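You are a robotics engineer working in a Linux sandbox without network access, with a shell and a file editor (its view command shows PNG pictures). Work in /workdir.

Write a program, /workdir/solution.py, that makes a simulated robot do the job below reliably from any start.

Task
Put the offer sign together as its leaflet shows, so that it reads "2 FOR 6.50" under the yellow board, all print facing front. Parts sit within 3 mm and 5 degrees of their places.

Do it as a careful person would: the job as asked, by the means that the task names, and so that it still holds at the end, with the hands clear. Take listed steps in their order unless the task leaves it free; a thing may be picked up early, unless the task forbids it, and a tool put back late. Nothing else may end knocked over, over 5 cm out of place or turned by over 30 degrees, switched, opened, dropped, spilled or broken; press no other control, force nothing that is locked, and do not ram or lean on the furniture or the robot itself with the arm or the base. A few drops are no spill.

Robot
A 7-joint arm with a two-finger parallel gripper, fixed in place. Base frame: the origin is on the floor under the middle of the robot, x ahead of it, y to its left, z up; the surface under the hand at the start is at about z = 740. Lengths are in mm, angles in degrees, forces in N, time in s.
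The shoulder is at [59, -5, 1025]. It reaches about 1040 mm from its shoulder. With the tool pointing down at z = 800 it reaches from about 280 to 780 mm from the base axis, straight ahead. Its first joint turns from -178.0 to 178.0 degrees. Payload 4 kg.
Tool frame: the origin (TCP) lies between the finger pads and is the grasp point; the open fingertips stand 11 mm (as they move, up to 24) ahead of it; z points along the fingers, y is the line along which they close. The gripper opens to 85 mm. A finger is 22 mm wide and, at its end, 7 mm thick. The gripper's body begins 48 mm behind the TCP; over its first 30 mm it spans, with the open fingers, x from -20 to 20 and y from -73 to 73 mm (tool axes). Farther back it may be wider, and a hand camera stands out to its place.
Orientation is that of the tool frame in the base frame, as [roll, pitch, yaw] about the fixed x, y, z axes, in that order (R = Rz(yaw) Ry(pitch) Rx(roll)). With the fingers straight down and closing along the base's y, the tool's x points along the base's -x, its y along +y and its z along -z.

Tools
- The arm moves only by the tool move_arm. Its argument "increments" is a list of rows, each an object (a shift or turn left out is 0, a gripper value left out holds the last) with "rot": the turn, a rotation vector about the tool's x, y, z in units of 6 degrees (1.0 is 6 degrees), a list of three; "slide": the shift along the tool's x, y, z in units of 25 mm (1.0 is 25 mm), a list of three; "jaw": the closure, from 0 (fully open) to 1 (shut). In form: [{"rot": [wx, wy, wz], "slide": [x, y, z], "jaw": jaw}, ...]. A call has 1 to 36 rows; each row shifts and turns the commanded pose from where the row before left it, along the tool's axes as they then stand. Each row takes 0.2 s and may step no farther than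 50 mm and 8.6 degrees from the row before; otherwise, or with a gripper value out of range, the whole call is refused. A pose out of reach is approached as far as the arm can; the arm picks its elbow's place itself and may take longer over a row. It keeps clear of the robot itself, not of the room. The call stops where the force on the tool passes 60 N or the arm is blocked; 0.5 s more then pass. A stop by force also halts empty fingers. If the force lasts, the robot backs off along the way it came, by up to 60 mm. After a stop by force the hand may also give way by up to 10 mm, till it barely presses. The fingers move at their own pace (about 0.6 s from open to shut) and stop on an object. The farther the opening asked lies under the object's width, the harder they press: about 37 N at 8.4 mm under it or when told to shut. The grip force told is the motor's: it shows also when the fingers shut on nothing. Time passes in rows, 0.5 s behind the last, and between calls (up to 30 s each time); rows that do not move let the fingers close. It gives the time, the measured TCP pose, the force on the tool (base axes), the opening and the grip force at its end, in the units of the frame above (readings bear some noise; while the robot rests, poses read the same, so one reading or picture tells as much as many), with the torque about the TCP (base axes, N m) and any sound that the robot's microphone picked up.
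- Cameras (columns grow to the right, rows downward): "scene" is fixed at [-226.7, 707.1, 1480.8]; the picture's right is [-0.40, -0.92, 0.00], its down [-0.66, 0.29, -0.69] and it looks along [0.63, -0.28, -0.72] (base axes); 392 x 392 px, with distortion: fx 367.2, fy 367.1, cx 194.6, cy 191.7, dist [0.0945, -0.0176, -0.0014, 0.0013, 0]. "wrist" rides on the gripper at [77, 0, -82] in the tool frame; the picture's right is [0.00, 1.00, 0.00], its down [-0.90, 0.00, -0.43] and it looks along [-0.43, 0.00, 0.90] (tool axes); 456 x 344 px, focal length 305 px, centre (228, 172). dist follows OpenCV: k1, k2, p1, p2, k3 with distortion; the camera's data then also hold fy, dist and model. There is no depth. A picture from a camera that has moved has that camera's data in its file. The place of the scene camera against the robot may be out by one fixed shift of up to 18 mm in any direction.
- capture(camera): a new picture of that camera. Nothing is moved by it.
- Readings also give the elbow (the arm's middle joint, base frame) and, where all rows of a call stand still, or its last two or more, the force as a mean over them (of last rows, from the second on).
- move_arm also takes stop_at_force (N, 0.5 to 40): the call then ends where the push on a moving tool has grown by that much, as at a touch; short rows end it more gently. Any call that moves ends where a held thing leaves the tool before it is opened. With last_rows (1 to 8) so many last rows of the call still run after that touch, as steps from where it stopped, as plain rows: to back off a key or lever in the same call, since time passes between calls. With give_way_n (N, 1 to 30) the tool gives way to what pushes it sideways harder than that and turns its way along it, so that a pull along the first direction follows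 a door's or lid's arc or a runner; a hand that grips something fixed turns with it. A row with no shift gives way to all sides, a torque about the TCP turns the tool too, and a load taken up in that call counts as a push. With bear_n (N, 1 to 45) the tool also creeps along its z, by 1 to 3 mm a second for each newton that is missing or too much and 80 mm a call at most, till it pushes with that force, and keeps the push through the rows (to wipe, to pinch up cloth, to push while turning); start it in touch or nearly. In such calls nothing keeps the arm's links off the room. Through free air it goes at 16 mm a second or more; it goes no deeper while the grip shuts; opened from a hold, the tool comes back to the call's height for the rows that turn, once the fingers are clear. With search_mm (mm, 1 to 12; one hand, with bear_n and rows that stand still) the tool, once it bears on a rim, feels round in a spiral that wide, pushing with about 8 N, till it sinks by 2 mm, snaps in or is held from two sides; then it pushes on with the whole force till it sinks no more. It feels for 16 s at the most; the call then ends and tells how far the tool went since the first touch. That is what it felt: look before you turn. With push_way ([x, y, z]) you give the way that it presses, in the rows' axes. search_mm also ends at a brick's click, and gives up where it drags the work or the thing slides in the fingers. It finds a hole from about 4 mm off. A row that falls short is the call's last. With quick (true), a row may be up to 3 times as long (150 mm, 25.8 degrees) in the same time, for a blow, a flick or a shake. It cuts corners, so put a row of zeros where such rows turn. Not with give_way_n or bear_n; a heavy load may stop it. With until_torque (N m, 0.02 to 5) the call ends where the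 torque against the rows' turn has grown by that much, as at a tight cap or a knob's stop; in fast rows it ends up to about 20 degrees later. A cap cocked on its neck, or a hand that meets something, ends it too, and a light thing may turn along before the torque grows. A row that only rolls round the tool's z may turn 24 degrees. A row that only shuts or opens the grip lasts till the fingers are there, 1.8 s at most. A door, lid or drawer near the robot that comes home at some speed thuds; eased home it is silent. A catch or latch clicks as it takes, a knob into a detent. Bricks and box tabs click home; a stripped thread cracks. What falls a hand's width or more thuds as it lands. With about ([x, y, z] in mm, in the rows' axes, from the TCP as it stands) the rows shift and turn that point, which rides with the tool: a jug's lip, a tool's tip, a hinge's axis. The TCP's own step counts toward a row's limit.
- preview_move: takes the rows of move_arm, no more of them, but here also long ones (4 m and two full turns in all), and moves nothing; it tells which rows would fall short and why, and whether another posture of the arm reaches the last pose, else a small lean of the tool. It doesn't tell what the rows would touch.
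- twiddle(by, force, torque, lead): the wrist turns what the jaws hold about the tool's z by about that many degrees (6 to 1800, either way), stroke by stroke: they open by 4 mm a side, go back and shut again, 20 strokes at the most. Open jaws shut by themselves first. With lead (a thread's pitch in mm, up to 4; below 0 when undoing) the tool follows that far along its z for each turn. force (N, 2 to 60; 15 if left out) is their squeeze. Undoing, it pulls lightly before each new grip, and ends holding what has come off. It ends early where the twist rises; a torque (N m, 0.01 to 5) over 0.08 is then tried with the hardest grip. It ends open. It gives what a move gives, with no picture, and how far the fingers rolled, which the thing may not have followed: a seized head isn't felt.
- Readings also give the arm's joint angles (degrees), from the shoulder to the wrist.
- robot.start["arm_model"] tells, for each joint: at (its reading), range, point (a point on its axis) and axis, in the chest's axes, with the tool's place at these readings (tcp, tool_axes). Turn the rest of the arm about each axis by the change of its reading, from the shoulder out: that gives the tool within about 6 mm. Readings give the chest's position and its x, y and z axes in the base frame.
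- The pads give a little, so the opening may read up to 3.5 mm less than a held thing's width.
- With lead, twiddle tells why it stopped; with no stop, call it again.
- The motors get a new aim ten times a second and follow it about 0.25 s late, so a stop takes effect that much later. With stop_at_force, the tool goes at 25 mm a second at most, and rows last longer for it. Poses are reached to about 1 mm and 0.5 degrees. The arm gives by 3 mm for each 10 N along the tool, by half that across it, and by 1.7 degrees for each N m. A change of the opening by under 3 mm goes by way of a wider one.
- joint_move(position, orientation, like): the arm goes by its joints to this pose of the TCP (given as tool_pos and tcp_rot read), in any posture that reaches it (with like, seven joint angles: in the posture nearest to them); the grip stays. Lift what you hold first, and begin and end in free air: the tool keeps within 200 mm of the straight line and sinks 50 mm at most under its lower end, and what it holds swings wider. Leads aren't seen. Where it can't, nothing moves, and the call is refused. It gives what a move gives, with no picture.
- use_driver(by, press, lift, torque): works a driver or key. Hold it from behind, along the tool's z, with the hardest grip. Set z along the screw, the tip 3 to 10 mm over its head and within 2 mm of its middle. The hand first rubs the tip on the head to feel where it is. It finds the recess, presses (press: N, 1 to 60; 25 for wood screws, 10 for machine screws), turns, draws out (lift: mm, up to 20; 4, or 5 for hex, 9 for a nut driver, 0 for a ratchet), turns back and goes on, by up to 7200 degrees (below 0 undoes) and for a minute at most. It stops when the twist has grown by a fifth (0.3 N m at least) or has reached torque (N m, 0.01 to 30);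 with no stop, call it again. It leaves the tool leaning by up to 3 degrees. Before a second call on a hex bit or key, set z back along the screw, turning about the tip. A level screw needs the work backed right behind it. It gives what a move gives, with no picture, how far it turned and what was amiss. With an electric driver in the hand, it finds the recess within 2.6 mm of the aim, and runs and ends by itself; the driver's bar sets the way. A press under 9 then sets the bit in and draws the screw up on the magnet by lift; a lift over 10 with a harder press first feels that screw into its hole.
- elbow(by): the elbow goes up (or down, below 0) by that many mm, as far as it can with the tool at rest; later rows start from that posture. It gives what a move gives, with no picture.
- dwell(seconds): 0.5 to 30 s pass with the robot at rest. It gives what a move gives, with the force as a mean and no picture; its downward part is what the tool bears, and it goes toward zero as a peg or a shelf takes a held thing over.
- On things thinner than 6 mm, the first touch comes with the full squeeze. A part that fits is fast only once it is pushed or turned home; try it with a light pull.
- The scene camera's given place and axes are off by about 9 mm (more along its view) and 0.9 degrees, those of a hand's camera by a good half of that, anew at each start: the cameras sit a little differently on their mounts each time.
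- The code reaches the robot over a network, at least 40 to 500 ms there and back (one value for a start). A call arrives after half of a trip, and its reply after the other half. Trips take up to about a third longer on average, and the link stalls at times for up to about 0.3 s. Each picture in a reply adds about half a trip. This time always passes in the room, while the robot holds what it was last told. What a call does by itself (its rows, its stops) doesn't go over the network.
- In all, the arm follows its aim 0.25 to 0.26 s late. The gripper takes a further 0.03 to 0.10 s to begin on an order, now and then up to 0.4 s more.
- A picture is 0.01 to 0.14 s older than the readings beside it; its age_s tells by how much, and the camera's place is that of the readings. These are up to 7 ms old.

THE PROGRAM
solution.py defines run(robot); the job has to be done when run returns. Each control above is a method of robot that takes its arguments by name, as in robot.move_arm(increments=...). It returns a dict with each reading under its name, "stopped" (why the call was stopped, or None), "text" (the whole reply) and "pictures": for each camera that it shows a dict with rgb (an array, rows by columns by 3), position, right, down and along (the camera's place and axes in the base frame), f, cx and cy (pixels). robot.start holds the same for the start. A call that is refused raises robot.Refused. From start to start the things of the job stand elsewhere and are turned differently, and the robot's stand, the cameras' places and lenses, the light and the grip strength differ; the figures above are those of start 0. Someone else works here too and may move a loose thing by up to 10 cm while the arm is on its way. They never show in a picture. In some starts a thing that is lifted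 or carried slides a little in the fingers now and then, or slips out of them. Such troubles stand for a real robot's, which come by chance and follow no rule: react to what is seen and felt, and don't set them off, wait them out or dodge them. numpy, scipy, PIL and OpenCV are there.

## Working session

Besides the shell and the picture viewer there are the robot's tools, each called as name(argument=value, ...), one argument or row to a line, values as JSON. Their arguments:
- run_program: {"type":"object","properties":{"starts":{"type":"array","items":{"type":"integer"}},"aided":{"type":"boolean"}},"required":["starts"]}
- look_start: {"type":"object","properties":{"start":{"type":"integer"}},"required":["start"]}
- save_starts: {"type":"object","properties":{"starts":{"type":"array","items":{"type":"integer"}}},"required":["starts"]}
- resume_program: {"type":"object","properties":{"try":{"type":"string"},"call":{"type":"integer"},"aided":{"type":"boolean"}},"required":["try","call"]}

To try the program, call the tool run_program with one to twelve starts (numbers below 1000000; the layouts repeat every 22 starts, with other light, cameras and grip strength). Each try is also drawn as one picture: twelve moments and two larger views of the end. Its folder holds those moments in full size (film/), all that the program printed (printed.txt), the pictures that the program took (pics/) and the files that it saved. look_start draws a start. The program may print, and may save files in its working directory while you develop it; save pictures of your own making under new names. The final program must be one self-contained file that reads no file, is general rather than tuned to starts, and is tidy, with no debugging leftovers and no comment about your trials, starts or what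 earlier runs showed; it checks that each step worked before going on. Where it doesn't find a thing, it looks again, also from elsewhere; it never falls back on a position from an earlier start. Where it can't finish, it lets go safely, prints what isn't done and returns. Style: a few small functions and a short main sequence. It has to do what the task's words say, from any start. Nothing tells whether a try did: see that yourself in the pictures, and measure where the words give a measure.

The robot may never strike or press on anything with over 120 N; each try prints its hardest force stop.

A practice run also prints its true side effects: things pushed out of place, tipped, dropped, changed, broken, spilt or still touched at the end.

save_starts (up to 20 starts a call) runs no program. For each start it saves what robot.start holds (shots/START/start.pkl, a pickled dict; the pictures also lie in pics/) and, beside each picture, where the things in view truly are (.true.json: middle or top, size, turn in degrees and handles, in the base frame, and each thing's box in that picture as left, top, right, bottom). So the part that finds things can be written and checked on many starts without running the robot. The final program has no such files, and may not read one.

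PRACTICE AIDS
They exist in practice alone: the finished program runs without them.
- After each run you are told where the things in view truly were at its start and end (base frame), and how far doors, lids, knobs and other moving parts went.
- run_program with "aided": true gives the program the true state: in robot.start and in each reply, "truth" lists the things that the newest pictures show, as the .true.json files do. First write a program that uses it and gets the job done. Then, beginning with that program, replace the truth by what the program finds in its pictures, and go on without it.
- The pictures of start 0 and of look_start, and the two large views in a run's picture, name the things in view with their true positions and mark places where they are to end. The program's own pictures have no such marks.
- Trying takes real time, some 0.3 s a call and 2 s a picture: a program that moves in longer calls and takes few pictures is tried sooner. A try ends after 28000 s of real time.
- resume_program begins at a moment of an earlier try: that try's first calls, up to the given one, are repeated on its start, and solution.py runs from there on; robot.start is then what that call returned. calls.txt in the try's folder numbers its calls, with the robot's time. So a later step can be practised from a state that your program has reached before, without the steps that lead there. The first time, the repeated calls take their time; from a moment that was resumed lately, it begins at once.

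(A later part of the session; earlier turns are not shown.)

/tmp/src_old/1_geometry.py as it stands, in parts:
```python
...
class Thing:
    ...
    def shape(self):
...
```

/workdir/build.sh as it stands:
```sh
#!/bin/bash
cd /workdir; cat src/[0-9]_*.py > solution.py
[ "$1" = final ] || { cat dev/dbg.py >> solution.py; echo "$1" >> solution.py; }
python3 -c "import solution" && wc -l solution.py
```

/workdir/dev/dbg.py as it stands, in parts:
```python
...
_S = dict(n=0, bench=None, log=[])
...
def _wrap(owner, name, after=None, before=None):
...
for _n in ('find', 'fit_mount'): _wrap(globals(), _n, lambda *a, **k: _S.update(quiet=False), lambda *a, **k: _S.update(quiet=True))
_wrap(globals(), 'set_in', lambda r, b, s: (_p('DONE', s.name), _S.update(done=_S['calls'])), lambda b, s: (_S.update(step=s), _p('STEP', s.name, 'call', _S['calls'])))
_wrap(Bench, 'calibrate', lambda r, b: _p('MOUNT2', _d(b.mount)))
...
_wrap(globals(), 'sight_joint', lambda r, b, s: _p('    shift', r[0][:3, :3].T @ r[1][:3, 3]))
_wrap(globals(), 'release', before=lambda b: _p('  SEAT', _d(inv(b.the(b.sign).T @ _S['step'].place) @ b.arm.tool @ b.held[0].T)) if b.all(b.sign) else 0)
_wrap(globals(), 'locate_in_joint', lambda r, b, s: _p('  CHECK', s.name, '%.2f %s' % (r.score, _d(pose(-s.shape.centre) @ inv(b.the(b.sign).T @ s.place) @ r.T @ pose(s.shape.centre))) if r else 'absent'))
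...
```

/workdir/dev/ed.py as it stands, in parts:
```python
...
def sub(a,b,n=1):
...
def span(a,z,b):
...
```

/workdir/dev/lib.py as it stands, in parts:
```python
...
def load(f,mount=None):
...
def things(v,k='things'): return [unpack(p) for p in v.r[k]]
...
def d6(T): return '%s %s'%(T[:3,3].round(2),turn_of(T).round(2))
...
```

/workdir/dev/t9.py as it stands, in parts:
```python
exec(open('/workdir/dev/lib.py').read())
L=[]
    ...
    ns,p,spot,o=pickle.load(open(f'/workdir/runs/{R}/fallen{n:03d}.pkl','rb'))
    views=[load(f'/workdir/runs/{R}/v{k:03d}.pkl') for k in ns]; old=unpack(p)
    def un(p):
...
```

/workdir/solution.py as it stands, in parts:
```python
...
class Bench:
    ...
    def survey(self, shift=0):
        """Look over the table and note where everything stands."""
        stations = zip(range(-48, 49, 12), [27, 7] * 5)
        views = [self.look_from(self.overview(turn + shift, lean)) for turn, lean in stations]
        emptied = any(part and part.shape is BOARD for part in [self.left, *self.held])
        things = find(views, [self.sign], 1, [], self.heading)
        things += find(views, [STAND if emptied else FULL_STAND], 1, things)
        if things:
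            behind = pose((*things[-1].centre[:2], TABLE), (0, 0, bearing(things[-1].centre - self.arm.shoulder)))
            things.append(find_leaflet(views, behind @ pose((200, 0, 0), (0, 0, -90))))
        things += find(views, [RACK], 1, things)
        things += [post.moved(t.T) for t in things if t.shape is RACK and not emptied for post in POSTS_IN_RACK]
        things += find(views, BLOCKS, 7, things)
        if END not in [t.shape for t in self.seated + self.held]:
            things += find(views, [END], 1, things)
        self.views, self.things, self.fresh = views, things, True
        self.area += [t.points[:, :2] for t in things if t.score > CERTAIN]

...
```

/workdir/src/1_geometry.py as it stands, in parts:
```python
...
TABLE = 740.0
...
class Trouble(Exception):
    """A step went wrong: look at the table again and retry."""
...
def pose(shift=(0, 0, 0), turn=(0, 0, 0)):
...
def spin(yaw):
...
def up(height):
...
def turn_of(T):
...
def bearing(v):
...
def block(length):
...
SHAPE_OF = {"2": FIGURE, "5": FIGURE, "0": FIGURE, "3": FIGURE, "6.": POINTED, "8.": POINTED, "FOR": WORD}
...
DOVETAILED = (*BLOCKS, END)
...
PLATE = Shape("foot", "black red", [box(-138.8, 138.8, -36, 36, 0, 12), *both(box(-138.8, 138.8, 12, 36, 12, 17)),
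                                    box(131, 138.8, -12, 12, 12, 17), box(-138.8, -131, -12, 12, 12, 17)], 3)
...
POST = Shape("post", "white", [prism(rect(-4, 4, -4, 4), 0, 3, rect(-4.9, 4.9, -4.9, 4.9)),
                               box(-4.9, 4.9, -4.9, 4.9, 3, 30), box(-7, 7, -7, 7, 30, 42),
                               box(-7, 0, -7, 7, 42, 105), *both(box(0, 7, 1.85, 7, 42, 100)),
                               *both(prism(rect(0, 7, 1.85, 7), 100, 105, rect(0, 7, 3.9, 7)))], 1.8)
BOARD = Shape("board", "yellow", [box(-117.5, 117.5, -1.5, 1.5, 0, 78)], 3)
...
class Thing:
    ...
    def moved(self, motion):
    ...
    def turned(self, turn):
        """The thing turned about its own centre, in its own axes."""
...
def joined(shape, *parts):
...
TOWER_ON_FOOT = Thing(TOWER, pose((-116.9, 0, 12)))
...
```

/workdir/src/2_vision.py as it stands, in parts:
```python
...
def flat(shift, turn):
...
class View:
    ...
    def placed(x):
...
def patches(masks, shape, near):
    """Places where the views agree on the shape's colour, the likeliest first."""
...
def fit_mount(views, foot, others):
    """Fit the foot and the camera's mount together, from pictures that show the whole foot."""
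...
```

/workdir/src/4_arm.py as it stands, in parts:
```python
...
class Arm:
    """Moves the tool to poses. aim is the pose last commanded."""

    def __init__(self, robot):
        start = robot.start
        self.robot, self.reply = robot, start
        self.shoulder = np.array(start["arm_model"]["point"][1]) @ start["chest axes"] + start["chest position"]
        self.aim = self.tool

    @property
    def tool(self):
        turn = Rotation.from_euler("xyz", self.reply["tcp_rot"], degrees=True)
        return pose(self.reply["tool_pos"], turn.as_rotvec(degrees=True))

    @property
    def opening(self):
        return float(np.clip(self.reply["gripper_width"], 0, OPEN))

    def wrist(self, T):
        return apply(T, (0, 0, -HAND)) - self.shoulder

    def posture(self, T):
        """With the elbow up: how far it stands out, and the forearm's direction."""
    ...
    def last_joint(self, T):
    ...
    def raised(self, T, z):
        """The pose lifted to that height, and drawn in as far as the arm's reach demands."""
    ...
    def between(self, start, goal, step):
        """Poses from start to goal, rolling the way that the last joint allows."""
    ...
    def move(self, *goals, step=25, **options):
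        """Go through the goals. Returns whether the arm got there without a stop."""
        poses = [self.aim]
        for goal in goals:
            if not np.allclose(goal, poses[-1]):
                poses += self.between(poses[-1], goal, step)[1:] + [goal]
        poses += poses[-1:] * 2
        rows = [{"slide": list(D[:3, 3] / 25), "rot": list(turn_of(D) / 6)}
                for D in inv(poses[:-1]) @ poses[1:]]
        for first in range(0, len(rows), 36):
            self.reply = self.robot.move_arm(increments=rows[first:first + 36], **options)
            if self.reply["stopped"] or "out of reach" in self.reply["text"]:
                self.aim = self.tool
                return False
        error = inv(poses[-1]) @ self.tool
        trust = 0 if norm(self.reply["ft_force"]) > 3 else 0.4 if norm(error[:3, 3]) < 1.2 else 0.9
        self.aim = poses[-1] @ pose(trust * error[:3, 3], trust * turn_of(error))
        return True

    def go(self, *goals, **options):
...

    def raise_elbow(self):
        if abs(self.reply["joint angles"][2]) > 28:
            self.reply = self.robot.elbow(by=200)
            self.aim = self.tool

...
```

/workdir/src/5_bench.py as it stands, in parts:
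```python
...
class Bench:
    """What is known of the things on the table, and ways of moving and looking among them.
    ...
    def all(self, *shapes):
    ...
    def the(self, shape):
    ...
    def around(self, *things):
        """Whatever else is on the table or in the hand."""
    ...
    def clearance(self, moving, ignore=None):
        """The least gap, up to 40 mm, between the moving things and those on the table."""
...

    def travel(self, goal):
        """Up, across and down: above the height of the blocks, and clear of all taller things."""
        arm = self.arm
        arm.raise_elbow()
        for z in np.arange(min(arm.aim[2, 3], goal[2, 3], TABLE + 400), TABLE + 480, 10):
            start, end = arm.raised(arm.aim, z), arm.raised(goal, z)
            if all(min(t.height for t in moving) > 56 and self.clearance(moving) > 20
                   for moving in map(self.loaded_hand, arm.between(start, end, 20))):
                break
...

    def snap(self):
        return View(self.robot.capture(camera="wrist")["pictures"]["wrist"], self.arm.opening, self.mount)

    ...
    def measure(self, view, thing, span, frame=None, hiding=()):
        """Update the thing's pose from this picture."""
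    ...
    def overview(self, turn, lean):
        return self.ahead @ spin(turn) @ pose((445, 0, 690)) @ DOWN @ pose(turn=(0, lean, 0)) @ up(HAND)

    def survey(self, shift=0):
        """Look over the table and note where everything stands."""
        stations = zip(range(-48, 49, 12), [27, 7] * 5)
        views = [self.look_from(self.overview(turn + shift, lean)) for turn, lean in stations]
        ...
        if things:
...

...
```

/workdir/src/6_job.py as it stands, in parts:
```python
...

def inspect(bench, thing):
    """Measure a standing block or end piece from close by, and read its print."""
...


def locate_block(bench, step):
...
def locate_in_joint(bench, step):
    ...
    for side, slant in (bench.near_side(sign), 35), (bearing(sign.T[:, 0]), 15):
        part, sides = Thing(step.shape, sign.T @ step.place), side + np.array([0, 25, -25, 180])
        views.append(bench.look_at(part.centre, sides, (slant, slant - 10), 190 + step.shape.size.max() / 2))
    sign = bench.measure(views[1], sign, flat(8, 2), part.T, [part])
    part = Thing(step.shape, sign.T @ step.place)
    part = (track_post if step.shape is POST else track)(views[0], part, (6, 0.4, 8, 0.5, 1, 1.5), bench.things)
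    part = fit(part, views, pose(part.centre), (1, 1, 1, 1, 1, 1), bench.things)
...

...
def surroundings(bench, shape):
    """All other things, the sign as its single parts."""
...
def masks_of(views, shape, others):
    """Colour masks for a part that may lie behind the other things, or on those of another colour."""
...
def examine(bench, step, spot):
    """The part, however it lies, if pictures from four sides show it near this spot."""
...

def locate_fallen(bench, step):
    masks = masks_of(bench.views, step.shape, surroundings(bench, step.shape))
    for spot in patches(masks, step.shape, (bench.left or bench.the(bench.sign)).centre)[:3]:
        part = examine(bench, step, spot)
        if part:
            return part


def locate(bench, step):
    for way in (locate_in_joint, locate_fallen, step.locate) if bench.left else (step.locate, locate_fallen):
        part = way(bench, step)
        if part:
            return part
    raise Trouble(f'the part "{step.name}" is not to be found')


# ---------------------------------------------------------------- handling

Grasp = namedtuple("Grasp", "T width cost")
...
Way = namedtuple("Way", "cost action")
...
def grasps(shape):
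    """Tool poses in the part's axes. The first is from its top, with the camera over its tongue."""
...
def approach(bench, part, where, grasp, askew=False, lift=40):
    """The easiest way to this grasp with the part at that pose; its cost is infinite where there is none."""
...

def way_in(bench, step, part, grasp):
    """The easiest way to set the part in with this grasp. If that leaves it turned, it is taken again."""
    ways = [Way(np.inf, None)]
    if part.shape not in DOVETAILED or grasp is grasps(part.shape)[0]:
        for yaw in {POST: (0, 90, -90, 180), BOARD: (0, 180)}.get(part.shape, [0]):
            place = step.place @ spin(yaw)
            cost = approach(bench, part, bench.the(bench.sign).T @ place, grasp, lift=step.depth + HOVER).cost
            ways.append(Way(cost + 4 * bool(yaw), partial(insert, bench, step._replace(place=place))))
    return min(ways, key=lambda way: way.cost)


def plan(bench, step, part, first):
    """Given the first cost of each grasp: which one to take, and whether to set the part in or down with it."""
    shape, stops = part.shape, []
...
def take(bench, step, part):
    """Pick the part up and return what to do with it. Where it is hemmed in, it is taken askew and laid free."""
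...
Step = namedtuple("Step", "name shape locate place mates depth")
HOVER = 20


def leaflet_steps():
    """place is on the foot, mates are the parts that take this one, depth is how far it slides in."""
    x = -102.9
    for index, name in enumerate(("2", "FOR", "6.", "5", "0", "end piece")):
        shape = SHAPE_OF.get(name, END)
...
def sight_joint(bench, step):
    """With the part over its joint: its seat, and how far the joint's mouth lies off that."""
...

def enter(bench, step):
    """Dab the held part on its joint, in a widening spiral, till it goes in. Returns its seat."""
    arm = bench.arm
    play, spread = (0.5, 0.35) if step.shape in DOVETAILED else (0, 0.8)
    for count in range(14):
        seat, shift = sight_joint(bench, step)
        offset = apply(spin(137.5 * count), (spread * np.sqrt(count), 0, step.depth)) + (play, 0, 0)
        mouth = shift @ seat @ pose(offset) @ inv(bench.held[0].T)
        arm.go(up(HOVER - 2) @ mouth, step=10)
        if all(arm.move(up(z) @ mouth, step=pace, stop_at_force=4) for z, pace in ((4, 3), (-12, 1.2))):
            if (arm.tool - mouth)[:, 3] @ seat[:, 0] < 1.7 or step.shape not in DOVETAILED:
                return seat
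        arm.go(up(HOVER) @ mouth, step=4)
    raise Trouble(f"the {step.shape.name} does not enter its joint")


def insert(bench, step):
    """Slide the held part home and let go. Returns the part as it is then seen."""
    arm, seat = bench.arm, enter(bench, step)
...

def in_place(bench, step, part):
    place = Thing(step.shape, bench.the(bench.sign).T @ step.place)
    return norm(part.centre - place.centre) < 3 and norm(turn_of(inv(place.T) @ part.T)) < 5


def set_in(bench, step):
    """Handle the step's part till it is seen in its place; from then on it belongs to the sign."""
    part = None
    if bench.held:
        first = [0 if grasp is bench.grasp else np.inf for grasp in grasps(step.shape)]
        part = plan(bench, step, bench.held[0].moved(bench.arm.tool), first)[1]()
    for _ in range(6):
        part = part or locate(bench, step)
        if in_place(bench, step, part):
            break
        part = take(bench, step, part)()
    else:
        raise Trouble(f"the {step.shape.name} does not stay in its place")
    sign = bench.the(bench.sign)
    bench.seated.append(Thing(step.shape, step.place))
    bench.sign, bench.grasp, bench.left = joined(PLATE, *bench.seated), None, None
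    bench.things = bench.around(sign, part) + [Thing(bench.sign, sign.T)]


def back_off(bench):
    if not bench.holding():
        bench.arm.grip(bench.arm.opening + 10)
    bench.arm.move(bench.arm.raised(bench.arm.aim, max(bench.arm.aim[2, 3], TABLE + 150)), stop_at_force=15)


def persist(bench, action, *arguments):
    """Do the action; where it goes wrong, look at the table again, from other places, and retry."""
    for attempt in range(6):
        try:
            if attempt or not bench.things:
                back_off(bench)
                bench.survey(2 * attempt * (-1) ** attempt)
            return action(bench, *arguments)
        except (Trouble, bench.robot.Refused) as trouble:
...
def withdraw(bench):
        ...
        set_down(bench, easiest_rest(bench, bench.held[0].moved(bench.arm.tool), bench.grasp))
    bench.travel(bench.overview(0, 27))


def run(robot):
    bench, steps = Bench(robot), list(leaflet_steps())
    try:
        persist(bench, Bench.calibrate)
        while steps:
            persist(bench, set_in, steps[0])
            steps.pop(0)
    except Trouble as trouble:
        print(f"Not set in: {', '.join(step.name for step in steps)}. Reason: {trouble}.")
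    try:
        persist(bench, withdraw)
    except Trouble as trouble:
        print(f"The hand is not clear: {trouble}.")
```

```bash
cd /workdir; cat > dev/t10.py <<'EOF'
exec(open('/workdir/dev/lib.py').read())
steps=list(leaflet_steps())
def case(R,last,nseat,shape,near):
    views=[load(f'/workdir/runs/{R}/v{k:03d}.pkl') for k in range(last-8,last+1)]
    T=things(load(f'/workdir/runs/{R}/v{last+1:03d}.pkl'))
    sign=[t for t in T if t.shape.name=='foot'][0]
    others=[t for t in T if t is not sign]+[p.moved(sign.T) for p in [Thing(PLATE,pose()),TOWER_ON_FOOT]+[Thing(s.shape,s.place) for s in steps[:nseat]]]
    print(R,sign.centre,patches(masks_of(views,shape,others),shape,np.array(near))[:4])
case('019_start207',94,6,POST,[303,485,876.])
case('019_start210',183,8,BOARD,[317,534,873.])
R='019_start211'
views=[load(f'/workdir/runs/{R}/v{k:03d}.pkl') for k in range(10,14)]
T=things(views[0]); foot=[t for t in T if t.shape.name=='foot'][0]; others=[t for t in T if t is not foot]
for yaw in 0,180:
    f,m=fit_mount(views,foot.turned(spin(yaw)),others); print(f.score,d6(f.T),d6(m))
EOF
python3 dev/t10.py; sed -n 520,585p runs/019_start210/log.txt | cut -c1-200
```

```text
019_start207 [393.36 400.94 771.  ] [[313. 475. 799.]
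 [373. 420. 823.]
 [208. 265. 791.]
 [218. 845. 791.]]
019_start210 [334.43 550.09 808.5 ] [[317. 564. 783.]]
0.45673809128300535 [231.46 533.38 740.  ] [  0.     0.   114.67] [ 2.08 -0.18 10.02] [-0.37  0.17  0.16]
0.5915595526915295 [237.01 521.23 740.  ] [  0.     0.   -65.38] [ 1.76  0.73 11.98] [-0.16  0.24  0.21]
  CHECK board absent
  PATCHES near [232. 549. 947.] [[197.0, 484.0, 743.0]]
  elbow [  77.   44.   29.   42.  -13.   99. -102.] 
  [pic 155 call 562 t=1575] q [  87.   24.   32.   98.  -10.   63. -112.]
  elbow [  77.   23.   18.   98.   -4.   62. -118.] 
  [pic 156 call 565 t=1580] q [ 64.  42.  -4.  63.   6.  71. -40.]
  [pic 157 call 567 t=1585] q [ 69.  45. -27.  62.  18.  73.  26.]
  [pic 158 call 569 t=1589] q [ 48.  34. -56.  97.  25.  67.  99.]
  FALLEN board 0.85 pics [155, 156, 157, 158] [179.24 505.82 742.21] up [-0.    1.   -0.01]
    read_board board 0.85 [211.8 527.3 741.9] [ 81.5 -43.9 -44.1]
  PLAN board [211.8 527.3 741.9] [ 81.5 -43.9 -44.1] w78 c3.7 -> set_aside [533.  470.2 771.5] [86.5 29.2 29.2]
  elbow [ 79.  23.  -7.  98.  -1.  62. 125.] 
  [pic 159 call 574 t=1620] q [105.  51.  56.  96. -48.  60. -89.]
    track board 0.84 [ 0.2  0.  -0.1] [-0. -0. -0.]
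  move True {'stop_at_force': 4} err [-0.1 -0.6  0.1] [ 0.3  0.  -0. ] F [0.1, 0.2, 0.4] Tq [0.02, 0.02, 0.0] w 85.3  call 575
  move True {'stop_at_force': 15} err [-0.7  0.8  0.9] [ 0.1  0.  -0. ] F [0.3, 0.4, -0.3] Tq [0.01, 0.01, 0.04] w 78.0  call 577
  PICKED board grasp [45.  12.5 39. ] [90.  0.  0.] skew [-0.  0.  0.] [-0.  0. -0.] w 78.0 30.7
  elbow [  87.   43.   22.   97.  -22.   45. -111.] 
  [pic 160 call 580 t=1636] q [42. 70.  4. 28. -4. 82. -3.]
  move False {'step': 2, 'stop_at_force': 3} err [-0.2  0.2 -3.2] [ 0.1 -0.1 -0.1] F [-0.2, 0.5, 0.5] Tq [-0.05, 0.0, -0.02] w 78.1 stopped in row 20: touch call 581
  SEAT [195.8 112.8 -43.2] [72.2 64.6 64.3]
  [pic 161 call 585 t=1651] q [  47.   44.   30.   59.  -16.   84. -115.]
  elbow [  42.   43.   19.   58.   -9.   83. -120.] 
  [pic 162 call 588 t=1656] q [ 41.  62.   6.  14.   4.  93. -41.]
  [pic 163 call 590 t=1661] q [ 41.  61. -10.  18.   0.  90.  42.]
  [pic 164 call 592 t=1665] q [ 38.  44. -26.  58.  14.  83. 118.]
  FALLEN board 0.80 pics [161, 162, 163, 164] [556.65 437.97 776.6 ] up [-0.16  0.99  0.  ]
    read_board board 0.80 [533.  468.9 776.4] [83.1 35.8 22.2]
  PLAN board [533.  468.9 776.4] [83.1 35.8 22.2] w3 c7.2 -> insert joint 0
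  [pic 165 call 596 t=1690] q [  15.   81.   12.   32.  -64.   99. -158.]
    track board 0.81 [-2.  -0.3  0.4] [ 0.  -0.2 -0. ]
  move True {'stop_at_force': 4} err [-0.2  0.6 -0.4] [-0.1 -0.  -0. ] F [-0.3, -0.2, 0.6] Tq [0.01, -0.01, 0.0] w 29.0  call 597
  move True {'stop_at_force': 15} err [ 0.2  0.8 -0.3] [ 0.1 -0.1 -0.1] F [0.3, 0.4, -0.5] Tq [-0.04, 0.0, 0.02] w 2.9  call 599
  PICKED board grasp [-2.8 -0.  71.6] [  0. 171.   0.] skew [0.  5.9 1.6] [30. -0.  0.] w 2.9 26.1
  [pic 166 call 602 t=1711] q [ 69.  46. -18.  56.  20.  86.  49.]
    track foot 0.71 [-0.2 -0.2 -0. ] [ 0.   0.  -0.1]
    shift [0.   0.11 0.  ]
  move True {'step': 3, 'stop_at_force': 4} err [-0.4  0.7 -0.6] [ 0.2 -0.  -0.3] F [0.6, -0.4, 0.7] Tq [-0.01, 0.02, 0.03] w 2.9  call 604
  move True {'step': 1.2, 'stop_at_force': 4} err [-0.3  0.9 -2.4] [ 0.1 -0.7 -0.3] F [-0.2, 0.2, 4.1] Tq [-0.29, -0.26, 0.02] w 2.9  call 605
  move False {'step': 4, 'stop_at_force': 10} err [ -1.4   1.2 -11. ] [ 0.  -0.6 -0.3] F [0.3, 0.1, 1.7] Tq [-0.07, -0.02, 0.01] w 2.9 stopped in row 13: touch call 606
  move False {'step': 1.2, 'stop_at_force': 8} err [ -3.7   2.3 -25.3] [ 0.  -0.7 -0.4] F [-1.0, -0.1, 1.3] Tq [-0.03, -0.04, 0.05] w 2.9 stopped in row 7: touch call 607
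  move False {'step': 4, 'stop_at_force': 10} err [ -1.    1.4 -10.7] [-0.4 -0.4 -0.1] F [-0.9, -0.8, 1.7] Tq [-0.01, 0.04, 0.09] w 2.9 stopped in row 4: touch call 608
  move False {'step': 1.2, 'stop_at_force': 8} err [ -3.4   1.7 -25.6] [-0.4 -0.5 -0.1] F [-1.5, -1.0, 1.8] Tq [-0.02, 0.07, 0.07] w 3.2 stopped in row 7: touch call 609
  SEAT [ 0.1  2.2 19.9] [ 0.4 -0.5  0.2]
  [pic 167 call 614 t=1739] q [ 44.  37. -46.  71.  22.  86. 138.]
  elbow [ 53.  32. -26.  71.  11.  83. 146.] 
  [pic 168 call 618 t=1751] q [  78.   45.   35.   42.  -16.  100. -101.]
    track foot 0.78 [ 0.   0.1 -0. ] [0.  0.  0.1]
    track board 0.39 [0.9 1.  6.5] [ 0.9 -0.8 -0.2]
  CHECK board absent
  elbow [  75.   44.   25.   42.  -10.   99. -104.] 
  [pic 169 call 622 t=1762] q [ 46.  35. -40.  71.  19.  85. 141.]
  elbow [ 60.  30. -13.  72.   4.  82. 152.] 
  [pic 170 call 626 t=1774] q [ 82.  46.  48.  42. -25. 101. -96.]
    track foot 0.76 [-0.1  0.  -0. ] [0. 0. 0.]
    track board 0.39 [2.  2.  5.4] [ 0.9 -0.9 -0.3]
  CHECK board absent
  PATCHES near [317. 534. 873.] [[217.0, 459.0, 743.0]]
  elbow [ 82.  46.  47.  42. -24. 101. -97.] 
  [pic 171 call 629 t=1780] q [  98.   27.   54.  102.  -20.   65. -101.]
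  elbow [  85.   22.   35.  102.  -10.   62. -111.] 
  [pic 172 call 632 t=1786] q [ 68.  40.   9.  68.  -3.  69. -34.]
  [pic 173 call 634 t=1790] q [ 70.  41. -17.  68.   8.  69.  32.]
  [pic 174 call 636 t=1794] q [ 51.  27. -44. 100.  16.  62. 107.]
  FALLEN board 0.19 pics [171, 172, 173, 174] [157.13 499.16 677.26] up [ 0.93 -0.34 -0.15]
    read_board board 0.19 [178.5 467.  671.6] [-26.9 -82.8 -62.6]
```

```bash
cd /workdir; sed -n 30,60p runs/019_start211/log.txt | cut -c1-260; grep -h -E 'TROUBLE the arm' runs/01[4-9]*/log.txt | sed -E 's/call [0-9]+//; s/row [0-9]+/row/' | sort | uniq -c | sort -rn | cut -c1-250; ls runs | tail -5; tail -12 runs/019_start211/calls.txt | cut -c1-300
```

```text
  [pic 20 call 48 t=128] q [77. 18. 10. 71. -5. 65.  4.]
  [pic 21 call 50 t=131] q [85. 18.  4. 71. -1. 84.  2.]
  [pic 22 call 52 t=135] q [94. 18.  1. 72. -2. 64.  2.]
  move False {} err [ 89.  118.9 -18.5] [-3.3 19.2 11.2] F [-0.4, 0.1, -0.3] Tq [0.0, -0.03, -0.01] w 85.0  call 53
TROUBLE the arm stopped on its way (out of reach) call 53
  move True {'stop_at_force': 15} err [ 0.8  0.1 -1.2] [0.1 0.1 0.1] F [0.4, -0.1, 0.1] Tq [0.02, 0.0, 0.02] w 85.0  call 55
  move False {} err [-313.1 -531.8 -158.5] [ 29.9  -0.6 -59.2] F [-0.2, 0.5, 0.7] Tq [-0.01, -0.04, -0.01] w 85.0  call 56
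TROUBLE the arm stopped on its way (out of reach) call 56
  move True {'stop_at_force': 15} err [ 0. -0.  0.] [-0. -0. -0.] F [0.2, -0.5, 0.5] Tq [-0.01, -0.02, 0.02] w 85.0  call 58
  move False {} err [-398.6 -564.5 -202.1] [ 34.4  -0.6 -68.1] F [0.6, -0.1, -0.5] Tq [-0.01, -0.03, 0.01] w 85.0  call 59
TROUBLE the arm stopped on its way (out of reach) call 59
  move True {'stop_at_force': 15} err [ 0. -0.  0.] [-0. -0. -0.] F [-1.2, -0.8, 0.0] Tq [0.02, 0.03, -0.02] w 85.0  call 61
  move False {} err [-280.6 -514.1 -142. ] [ 28.1  -0.6 -55.6] F [-0.6, -0.5, -1.0] Tq [0.01, 0.02, -0.04] w 85.0  call 62
TROUBLE the arm stopped on its way (out of reach) call 62
  move True {'stop_at_force': 15} err [ 0. -0.  0.] [-0. -0. -0.] F [-0.2, 0.2, -0.7] Tq [-0.02, -0.02, 0.0] w 85.0  call 64
  move False {} err [-434.  -572.8 -220.1] [ 36.2  -0.6 -71.7] F [0.7, -0.5, 0.0] Tq [0.01, -0.02, 0.0] w 85.0  call 65
TROUBLE the arm stopped on its way (out of reach) call 65
TROUBLE the arm stopped on its way (out of reach) call 65
  move False {} err [ -42.7 -219.5  -20.7] [ 10.2  -0.6 -19.9] F [-0.3, 0.4, 0.3] Tq [0.03, -0.01, 0.0] w 85.0  call 66
TROUBLE the arm stopped on its way (out of reach) call 66
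  move True {'stop_at_force': 15} err [ 0. -0.  0.] [-0. -0. -0.] F [-0.4, -0.3, -0.5] Tq [-0.02, 0.02, 0.0] w 85.0  call 68
  move False {} err [-363.8 -553.4 -184.4] [ 32.6  -0.6 -64.5] F [0.4, 0.2, -0.1] Tq [-0.01, 0.04, 0.05] w 85.0  call 69
TROUBLE the arm stopped on its way (out of reach) call 69
  move True {'stop_at_force': 15} err [ 0. -0.  0.] [-0. -0. -0.] F [1.0, -0.5, -0.5] Tq [0.01, -0.03, 0.0] w 85.0  call 71
  move False {} err [-313.1 -531.8 -158.5] [ 29.9  -0.6 -59.2] F [-0.1, -0.2, 0.1] Tq [0.01, 0.01, 0.0] w 85.0  call 72
TROUBLE the arm stopped on its way (out of reach) call 72
  move True {'stop_at_force': 15} err [ 0. -0.  0.] [-0. -0. -0.] F [0.2, 0.0, 0.5] Tq [0.0, 0.01, -0.01] w 85.0  call 74
  move False {} err [-398.6 -564.5 -202.1] [ 34.4  -0.6 -68.1] F [0.2, 0.8, 0.3] Tq [0.01, -0.03, 0.01] w 85.0  call 75
TROUBLE the arm stopped on its way (out of reach) call 75
  move True {'stop_at_force': 15} err [ 0. -0.  0.] [-0. -0. -0.] F [0.6, 0.4, -0.6] Tq [0.02, 0.01, 0.01] w 85.0  call 77
  move False {} err [-280.6 -514.1 -142. ] [ 28.1  -0.6 -55.6] F [0.8, -0.3, 0.4] Tq [0.0, 0.0, 0.02] w 85.0  call 78
     29 TROUBLE the arm stopped on its way (INJECTED the held thing left the tool) 
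     27 TROUBLE the arm stopped on its way (out of reach) 
      5 TROUBLE the arm stopped on its way (stopped in row: the held thing left the tool; the commanded pose is now the measured one) 
      3 TROUBLE the arm stopped on its way (stopped in row: the arm was blocked (arm near the robot's body); the commanded pose is now the measured one) 
019_start208
019_start209
019_start210
019_start211
020_start211
70 157.0 s move_arm
71 158.2 s move_arm
72 159.3 s move_arm
73 160.7 s move_arm
74 161.9 s move_arm
75 162.9 s move_arm
76 164.3 s move_arm
77 165.5 s move_arm
78 166.5 s move_arm
79 168.0 s move_arm
80 169.2 s move_arm
81 170.3 s move_arm
```

```bash
cd /workdir; grep -l "near the robot" runs/01[4-9]*/log.txt; cat runs/020_start211/printed.txt | cut -c1-250 | head -20; cat dev/ed.py; cp -r src bak/src_020
cat > /tmp/e1.py <<'EOF'
exec(open('dev/ed.py').read())
sub('''    def raise_elbow(self):''','''    def swing(self, goal):
        """Go by the joints, high above the table, to an elbow-up posture over the goal."""
        self.move(self.raised(self.aim, TABLE + 400), stop_at_force=15)
        if self.tool[2, 3] > TABLE + 250:
            T = self.raised(goal, TABLE + 400)
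            self.reply = self.robot.joint_move(
                position=list(T[:3, 3]), orientation=list(Rotation.from_matrix(T[:3, :3]).as_euler("xyz", True)),
                like=[bearing(self.wrist(T)), 25, 0, 70, 0, 70, self.last_joint(T)])
            self.aim = self.tool

    def raise_elbow(self):''')
EOF
python3 /tmp/e1.py; python3 - <<'EOF'
import pickle
s=pickle.load(open('/workdir/shots/0/start.pkl','rb')); print(s['arm_model']['at'], s['arm_model']['range'], s['arm_model']['point'][:2], s['arm_model']['axis'][:2])
import scipy; print(scipy.__version__)
EOF
```

```text
runs/015_start193/log.txt
{'tool_pos': [11.2, 579.0, 1152.9], 'joint angles': [94.9, 17.8, 0.8, 71.3, -1.1, 64.5, 1.5], 'elbow': [54.0, 126.6, 1425.3]}
[ 256.4 -233.1 1435.5] [ 0.0089  0.7904 -0.6125]
[0, 1, 0] every row is in reach
[0, -1, 0] would fall short: row 1, 2, 3, 4 (row 1: the arm would meet the robot's body; short by 25.0 mm and 0.0 degrees; another posture of the arm reaches the last pose)
[0, 0, 1] every row is in reach
clock: 141.2
tool_pos: [11.2, 579.0, 1152.9]
tcp_rot: [-179.8, -26.4, 95.4]
ft_force: [-1.1, 0.1, -0.2]
ft_torque: [0.0, -0.01, 0.0]
gripper_width: 85.0
grasp_force: 0.1
joint angles: [94.9, 17.8, 0.8, 71.3, -1.1, 64.5, 1.5]
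elbow: [54.0, 126.6, 1425.3]
out of reach, approached as far as the arm can: row 1 (row 1: the arm would meet the robot's body; short by 25.0 mm and 2.0 degrees)
joints allow a turn about the tool's z of: [0.0, 0.0]
chest position: [-0.0, -0.0, 1024.8]
chest axes: [[1.0, 0.0, 0.0], [0.0, 1.0, 0.0], [0.0, 0.0, 1.0]]
clock: 144.8
tool_pos: [449.9, 299.6, 1099.6]
import glob
def sub(a,b,n=1):
    hits=[f for f in sorted(glob.glob('/workdir/src/[0-9]_*.py'))+['/workdir/dev/dbg.py'] if a in open(f).read()]
    assert len(hits)==1,(hits,a[:80]); s=open(hits[0]).read(); assert n==0 or s.count(a)==n,(s.count(a),a[:80]); open(hits[0],'w').write(s.replace(a,b))
def span(a,z,b):
    hits=[f for f in sorted(glob.glob('/workdir/src/[0-9]_*.py')) if a in open(f).read()]
    assert len(hits)==1,(hits,a); s=open(hits[0]).read(); i=s.index(a); j=s.index(z,i+1) if z else len(s); open(hits[0],'w').write(s[:i]+b+s[j:])
[-14.19, 22.02, -49.91, 92.36, 17.4, 73.77, 141.42] [[-175.0, 175.0], [-126.0, 126.0], [-175.0, 175.0], [2.0, 145.0], [-175.0, 175.0], [-117.0, 117.0], [-175.0, 175.0]] [[60.0, 0.0, -128.4], [58.7, -5.2, 0.0]] [[0.0, 0.0, 1.0], [0.2452, 0.9695, 0.0]]
1.16.1
```

```bash
cd /workdir; grep -c 'def swing' src/4_arm.py; grep -B8 "near the robot" runs/015_start193/log.txt | cut -c1-200 | head -24
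cat > /tmp/e2.py <<'EOF'
exec(open('dev/ed.py').read())
sub('.as_euler("xyz", True))','.as_euler("xyz", degrees=True))')
span('    def swing(self, goal):','    def raise_elbow','''    def swing(self, goal):
        """Go by the joints, high above the table, to an elbow-up posture over the goal."""
        self.move(self.raised(self.aim, TABLE + 400), stop_at_force=15)
        if self.tool[2, 3] < TABLE + 250:
            raise Trouble("the arm cannot get clear of the table")
        T = self.raised(goal, TABLE + 400)
        angles = Rotation.from_matrix(T[:3, :3]).as_euler("xyz", degrees=True)
        self.reply = self.robot.joint_move(position=list(T[:3, 3]), orientation=list(angles),
                                           like=[bearing(self.wrist(T)), 25, 0, 70, 0, 70, self.last_joint(T)])
        self.aim = self.tool

''')
sub('''    def wrist(self, T):''','''    @property
    def cramped(self):
        """Whether the arm's own posture cut the last move short."""
        return "out of reach" in self.reply["text"] or "robot's body" in self.reply["text"]

    def wrist(self, T):''')
sub('''if self.reply["stopped"] or "out of reach" in self.reply["text"]:''','''if self.reply["stopped"] or self.cramped:''')
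span('    def travel(self, goal):','    def snap(self):','''    def route(self, goal):
        """Up, across and down: above the height of the blocks, and clear of all taller things."""
        arm = self.arm
        for z in np.arange(min(arm.aim[2, 3], goal[2, 3], TABLE + 400), TABLE + 480, 10):
            start, end = arm.raised(arm.aim, z), arm.raised(goal, z)
            if all(min(t.height for t in moving) > 56 and self.clearance(moving) > 20
                   for moving in map(self.loaded_hand, arm.between(start, end, 20))):
                break
        return start, end, goal

    def travel(self, goal):
        self.arm.raise_elbow()
        try:
            self.arm.go(*self.route(goal))
        except Trouble:
            if not self.arm.cramped:
                raise
            self.arm.swing(goal)
            self.arm.go(*self.route(goal))

''')
sub("bench.survey(2 * attempt * (-1) ** attempt)","bench.survey(-2 * attempt)")
# board entering
span('def enter(bench, step):','def insert(bench, step):','''def enter(bench, step):
    """Dab the held part on its joint, in a widening spiral, till it goes in. Returns its seat."""
    arm = bench.arm
    play, spread, depth, force = {POST: (0, (0.8, 0.8), 12, 4), BOARD: (0, (1.6, 0.5), 20, 2.5)}.get(
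        step.shape, (0.5, (0.35, 0.35), 12, 4))
    for count in range(14):
        seat, shift = sight_joint(bench, step)
        x, y = spin(137.5 * count)[:2, 0] * np.sqrt(count) * spread
        mouth = shift @ seat @ pose((x + play, y, step.depth)) @ inv(bench.held[0].T)
        arm.go(up(HOVER - 2) @ mouth, step=10)
        if all(arm.move(up(z) @ mouth, step=pace, stop_at_force=force) for z, pace in ((4, 3), (-depth, 1.2))):
            if (arm.tool - mouth)[:, 3] @ seat[:, 0] < 1.7 or step.shape not in DOVETAILED:
                return seat
        arm.go(up(HOVER) @ mouth, step=4)
    raise Trouble(f"the {step.shape.name} does not enter its joint")


''')
EOF
python3 /tmp/e2.py; ./build.sh; grep -h -A12 'STEP board' runs/014*/log.txt runs/015*/log.txt | grep -c .; for f in runs/014*/log.txt runs/015*/log.txt; do awk '/PICKED board/{p=1} p&&/move|SEAT|CHECK/{print}' $f | cut -c1-170 | head -6; done | head -40
```

```text
1
  elbow [ 70.  43.   2.  74.  -4.  62. -97.] 
  [pic 16 call 40 t=110] q [27. 15. -4. 73.  1. 62. -0.]
  [pic 17 call 42 t=113] q [ 36.  16. -10.  73.   3.  82.  -2.]
  [pic 18 call 44 t=116] q [ 44.  16. -15.  73.   6.  62.  -3.]
  [pic 19 call 46 t=120] q [ 52.  16. -20.  73.   6.  82.  -4.]
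  [pic 20 call 48 t=123] q [ 61.  16. -25.  74.  10.  62.  -6.]
  [pic 21 call 50 t=126] q [ 69.  17. -30.  74.   9.  82.  -6.]
  EXTRA move_arm 51 {'stops so far': 1}
  move False {} err [-8.4  8.2 -1.7] [-0.  -1.9  1.1] F [-0.7, -0.8, 1.1] Tq [-0.04, 0.01, -0.04] w 85.1 stopped in row 8: the arm was blocked (arm near the robot's body) call 51
TROUBLE the arm stopped on its way (stopped in row 8: the arm was blocked (arm near the robot's body); the commanded pose is now the measured one) call 51
--
  [pic 133 call 419 t=1137] q [56. 15. 13. 74. -4. 82.  4.]
  EXTRA move_arm 420 {'stops so far': 1}
  [pic 134 call 421 t=1140] q [63. 15.  6. 74. -3. 62.  2.]
  EXTRA move_arm 422 {'stops so far': 1}
  [pic 135 call 423 t=1143] q [72. 14.  3. 74. -1. 81.  2.]
  EXTRA move_arm 424 {'stops so far': 1}
  [pic 136 call 425 t=1146] q [80. 15. -3. 74.  1. 62.  0.]
  EXTRA move_arm 426 {'stops so far': 2}
  move False {} err [ 81.  102.2 -18.7] [-3.7 17.4  9.7] F [1.3, -0.3, -0.1] Tq [0.0, 0.01, 0.06] w 85.5 stopped in row 3: the arm was blocked (arm near the robot's body) call 426
TROUBLE the arm stopped on its way (stopped in row 3: the arm was blocked (arm near the robot's body); the commanded pose is now the measured one) call 426
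--
  [pic 151 call 465 t=1249] q [86. 15. 17. 75. -5. 81.  5.]
  EXTRA move_arm 466 {'stops so far': 2}
1427 solution.py
0
  move True {'step': 1.2, 'stop_at_force': 4} err [-0.5  0.   0.2] [0.3 0.3 0.1] F [-0.2, 0.4, -0.4] Tq [-0.01, 0.0, 0.0] w 2.9  call 225
  move True {'step': 4, 'stop_at_force': 10} err [-0.1 -0.4  0.2] [ 0.1 -0.2  0.1] F [0.3, 0.4, 0.0] Tq [-0.01, 0.01, -0.01] w 2.9  call 226
  move False {'step': 1.2, 'stop_at_force': 8} err [-0.4 -0.3 -6. ] [ 0.  -0.1  0.1] F [0.3, -0.9, -0.7] Tq [-0.07, -0.01, -0.02] w 2.9 stopped in row 15: touch call 227
  SEAT [-0.5  0.3 -0. ] [ 0.   0.1 -0.1]
  move True {'step': 1.2, 'stop_at_force': 4} err [-1.2 -0.  -0.5] [-0.2 -0.1  0. ] F [0.5, -0.2, -0.5] Tq [-0.01, -0.01, 0.0] w 2.7  call 279
  move True {'step': 4, 'stop_at_force': 10} err [0.6 0.5 1. ] [-0.2 -0.2  0. ] F [0.5, 0.2, -0.1] Tq [0.01, 0.01, -0.01] w 2.7  call 280
  move False {'step': 1.2, 'stop_at_force': 8} err [ 0.4  0.3 -5.8] [ 0.1  0.1 -0.1] F [0.0, -0.6, 1.0] Tq [0.04, 0.06, 0.06] w 2.7 stopped in row 13: touch call 281
  SEAT [ 0.5 -0.1 -0.2] [ 0.1 -0.1  0.1]
  move True {'step': 1.2, 'stop_at_force': 4} err [ 0.4  0.6 -1.1] [ 0.1 -0.1 -0.2] F [0.0, 0.3, 0.2] Tq [0.03, 0.0, -0.01] w 2.5  call 257
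  move True {'step': 4, 'stop_at_force': 10} err [-0.3 -0.3 -0.1] [-0.  -0.1  0.3] F [0.1, 0.3, -0.6] Tq [0.0, -0.01, 0.02] w 2.5  call 258
  move False {'step': 1.2, 'stop_at_force': 8} err [-0.1 -0.4 -6.1] [-0.  -0.   0.2] F [0.1, 0.0, 0.7] Tq [-0.04, -0.04, 0.06] w 3.5 stopped in row 15: touch call 259
  SEAT [-0.1  0.4  0.1] [ 0.   0.  -0.2]
  move True {'step': 1.2, 'stop_at_force': 4} err [-0.2 -0.5  0.2] [ 0.  -0.   0.1] F [0.1, -0.4, -0.6] Tq [0.02, 0.01, -0.02] w 3.0  call 374
  move True {'step': 4, 'stop_at_force': 10} err [-0.6  0.3  0.2] [ 0.  -0.   0.1] F [-0.6, 0.0, 0.0] Tq [0.03, 0.02, 0.02] w 3.0  call 375
  move False {'step': 1.2, 'stop_at_force': 8} err [ 0.1 -0.3 -6.3] [ 0.  -0.   0.1] F [-0.2, -0.5, 0.3] Tq [0.01, 0.02, 0.02] w 3.0 stopped in row 14: touch call 376
  SEAT [0.1 0.3 0.3] [ 0.   0.  -0.1]
```

```bash
cd /workdir; cat > /tmp/e3.py <<'EOF'
exec(open('dev/ed.py').read())
sub("pose((445, 0, 690))","pose((480, 0, 690))")
sub("[27, 7] * 5","[24, 4] * 5")
sub("bench.overview(0, 27)","bench.overview(0, 24)")
span('def locate_fallen(bench, step):','# ---------------------------------------------------------------- handling','''def locate_fallen(bench, step):
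    masks = masks_of(bench.views, step.shape, surroundings(bench, step.shape))
    for spot in patches(masks, step.shape, (bench.left or placed(bench, step)).centre)[:3]:
        part = examine(bench, step, spot)
        if part:
            return part


def locate(bench, step):
    ways = [locate_fallen, step.locate] if bench.left else [step.locate, locate_fallen]
    for way in [locate_in_joint] + ways if bench.left and step.mates else ways:
        part = way(bench, step)
        if part:
            return part
    raise Trouble(f'the part "{step.name}" is not to be found')


''')
sub('''def inspect(bench, thing):''','''def placed(bench, step):
    """The step's part as it is to end."""
    return Thing(step.shape, bench.the(bench.sign).T @ step.place if step.mates else step.place)


def inspect(bench, thing):''')
sub('''        part, sides = Thing(step.shape, sign.T @ step.place), side + np.array([0, 25, -25, 180])''','''        part, sides = placed(bench, step), side + np.array([0, 25, -25, 180])''')
sub('''    sign = bench.measure(views[1], sign, flat(8, 2), part.T, [part])
    part = Thing(step.shape, sign.T @ step.place)
''','''    bench.measure(views[1], sign, flat(8, 2), part.T, [part])
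    part = placed(bench, step)
''')
span('def way_in(bench','def plan(bench','''def way_in(bench, step, part, grasp):
    """The easiest way to put the part in its place with this grasp. If that leaves it turned, it is taken again."""
    ways = [Way(np.inf, None)]
    if part.shape not in DOVETAILED or grasp is grasps(part.shape)[0] or not step.mates:
        for yaw in {POST: (0, 90, -90, 180), BOARD: (0, 180)}.get(part.shape, [0]):
            turned = step._replace(place=step.place @ spin(yaw))
            goal = placed(bench, turned).T
            cost = approach(bench, part, goal, grasp, lift=step.depth + HOVER).cost + 4 * bool(yaw)
            ways.append(Way(cost, partial(insert, bench, turned) if step.mates else partial(set_aside, bench, step, goal)))
    return min(ways, key=lambda way: way.cost)


''')
span('def in_place(bench','def back_off(bench','''def in_place(bench, step, part):
    """A spare need only stand as it did; one that stands well off its place was put there by someone."""
    place = placed(bench, step)
    shift, turn = norm(part.centre - place.centre), norm(turn_of(inv(place.T) @ part.T))
    return shift < 3 and turn < 5 if step.mates else part.upright and (turn < 22 or shift > 40)


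def bring(bench, step):
    """Handle the step's part till it is seen in its place."""
    part = None
    if bench.held:
        first = [0 if grasp is bench.grasp else np.inf for grasp in grasps(step.shape)]
        part = plan(bench, step, bench.held[0].moved(bench.arm.tool), first)[1]()
    for _ in range(6):
        part = part or locate(bench, step)
        if in_place(bench, step, part):
            bench.grasp = bench.left = None
            return part
        part = take(bench, step, part)()
    raise Trouble(f"the {step.shape.name} does not stay in its place")


def set_in(bench, step):
    """Bring the part into its joint; from then on it belongs to the sign."""
    part, sign = bring(bench, step), bench.the(bench.sign)
    bench.seated.append(Thing(step.shape, step.place))
    bench.sign = joined(PLATE, *bench.seated)
    bench.things = bench.around(sign, part) + [Thing(bench.sign, sign.T)]


def note_spares(bench):
    """Steps that stand the unused blocks back as they are now, should a falling part knock them over."""
    steps = [Step(text, SHAPE_OF[text], locate_block, None, [], 0) for text in SHAPE_OF if text not in WORDING]
    found = [(step, locate_block(bench, step)) for step in steps]
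    return [step._replace(place=block.T) for step, block in found if block]


''')
sub('''enumerate(("2", "FOR", "6.", "5", "0", "end piece"))''','''enumerate((*WORDING, "end piece"))''')
sub('''HOVER = 20
''','''WORDING = ("2", "FOR", "6.", "5", "0")
HOVER = 20
''')
span('def run(robot):\n    bench, steps',None,'''def run(robot):
    bench, steps = Bench(robot), list(leaflet_steps())
    try:
        persist(bench, Bench.calibrate)
        steps += persist(bench, note_spares)
        while steps:
            persist(bench, set_in if steps[0].mates else bring, steps[0])
            steps.pop(0)
    except Trouble as trouble:
        print(f"Not seen in place: {', '.join(step.name for step in steps)}. Reason: {trouble}.")
    try:
        persist(bench, withdraw)
    except Trouble as trouble:
        print(f"The hand is not clear: {trouble}.")
''')
sub("_wrap(globals(), 'set_in', lambda","_wrap(globals(), 'bring', lambda")
sub("if b.all(b.sign) else 0)","if b.all(b.sign) and _S['step'].mates else 0)")
EOF
python3 /tmp/e3.py; grep -n 'placed' src/2_vision.py | head -3; ./build.sh '_SETS = [["2","left post","board"],["FOR","right post","board"],["end piece","left post","board"],["5","right post","board"]]'; ./build.sh
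```

```text
136:    def placed(x):
143:        T = placed(x).T
148:        edges = [view.edges(placed(x), others) for view in views]
1449 solution.py
1449 solution.py
```

```bash
cd /workdir; cat > /tmp/e4.py <<'EOF'
exec(open('dev/ed.py').read())
sub("placed(x)","posed(x)",0)
sub("for part in [self.left, *self.held])","for part in [self.left, *self.held, *self.seated])")
EOF
python3 /tmp/e4.py; ./build.sh; python3 -m pyflakes solution.py 2>&1 | head
```

```text
1449 solution.py
python3.13: No module named pyflakes
```

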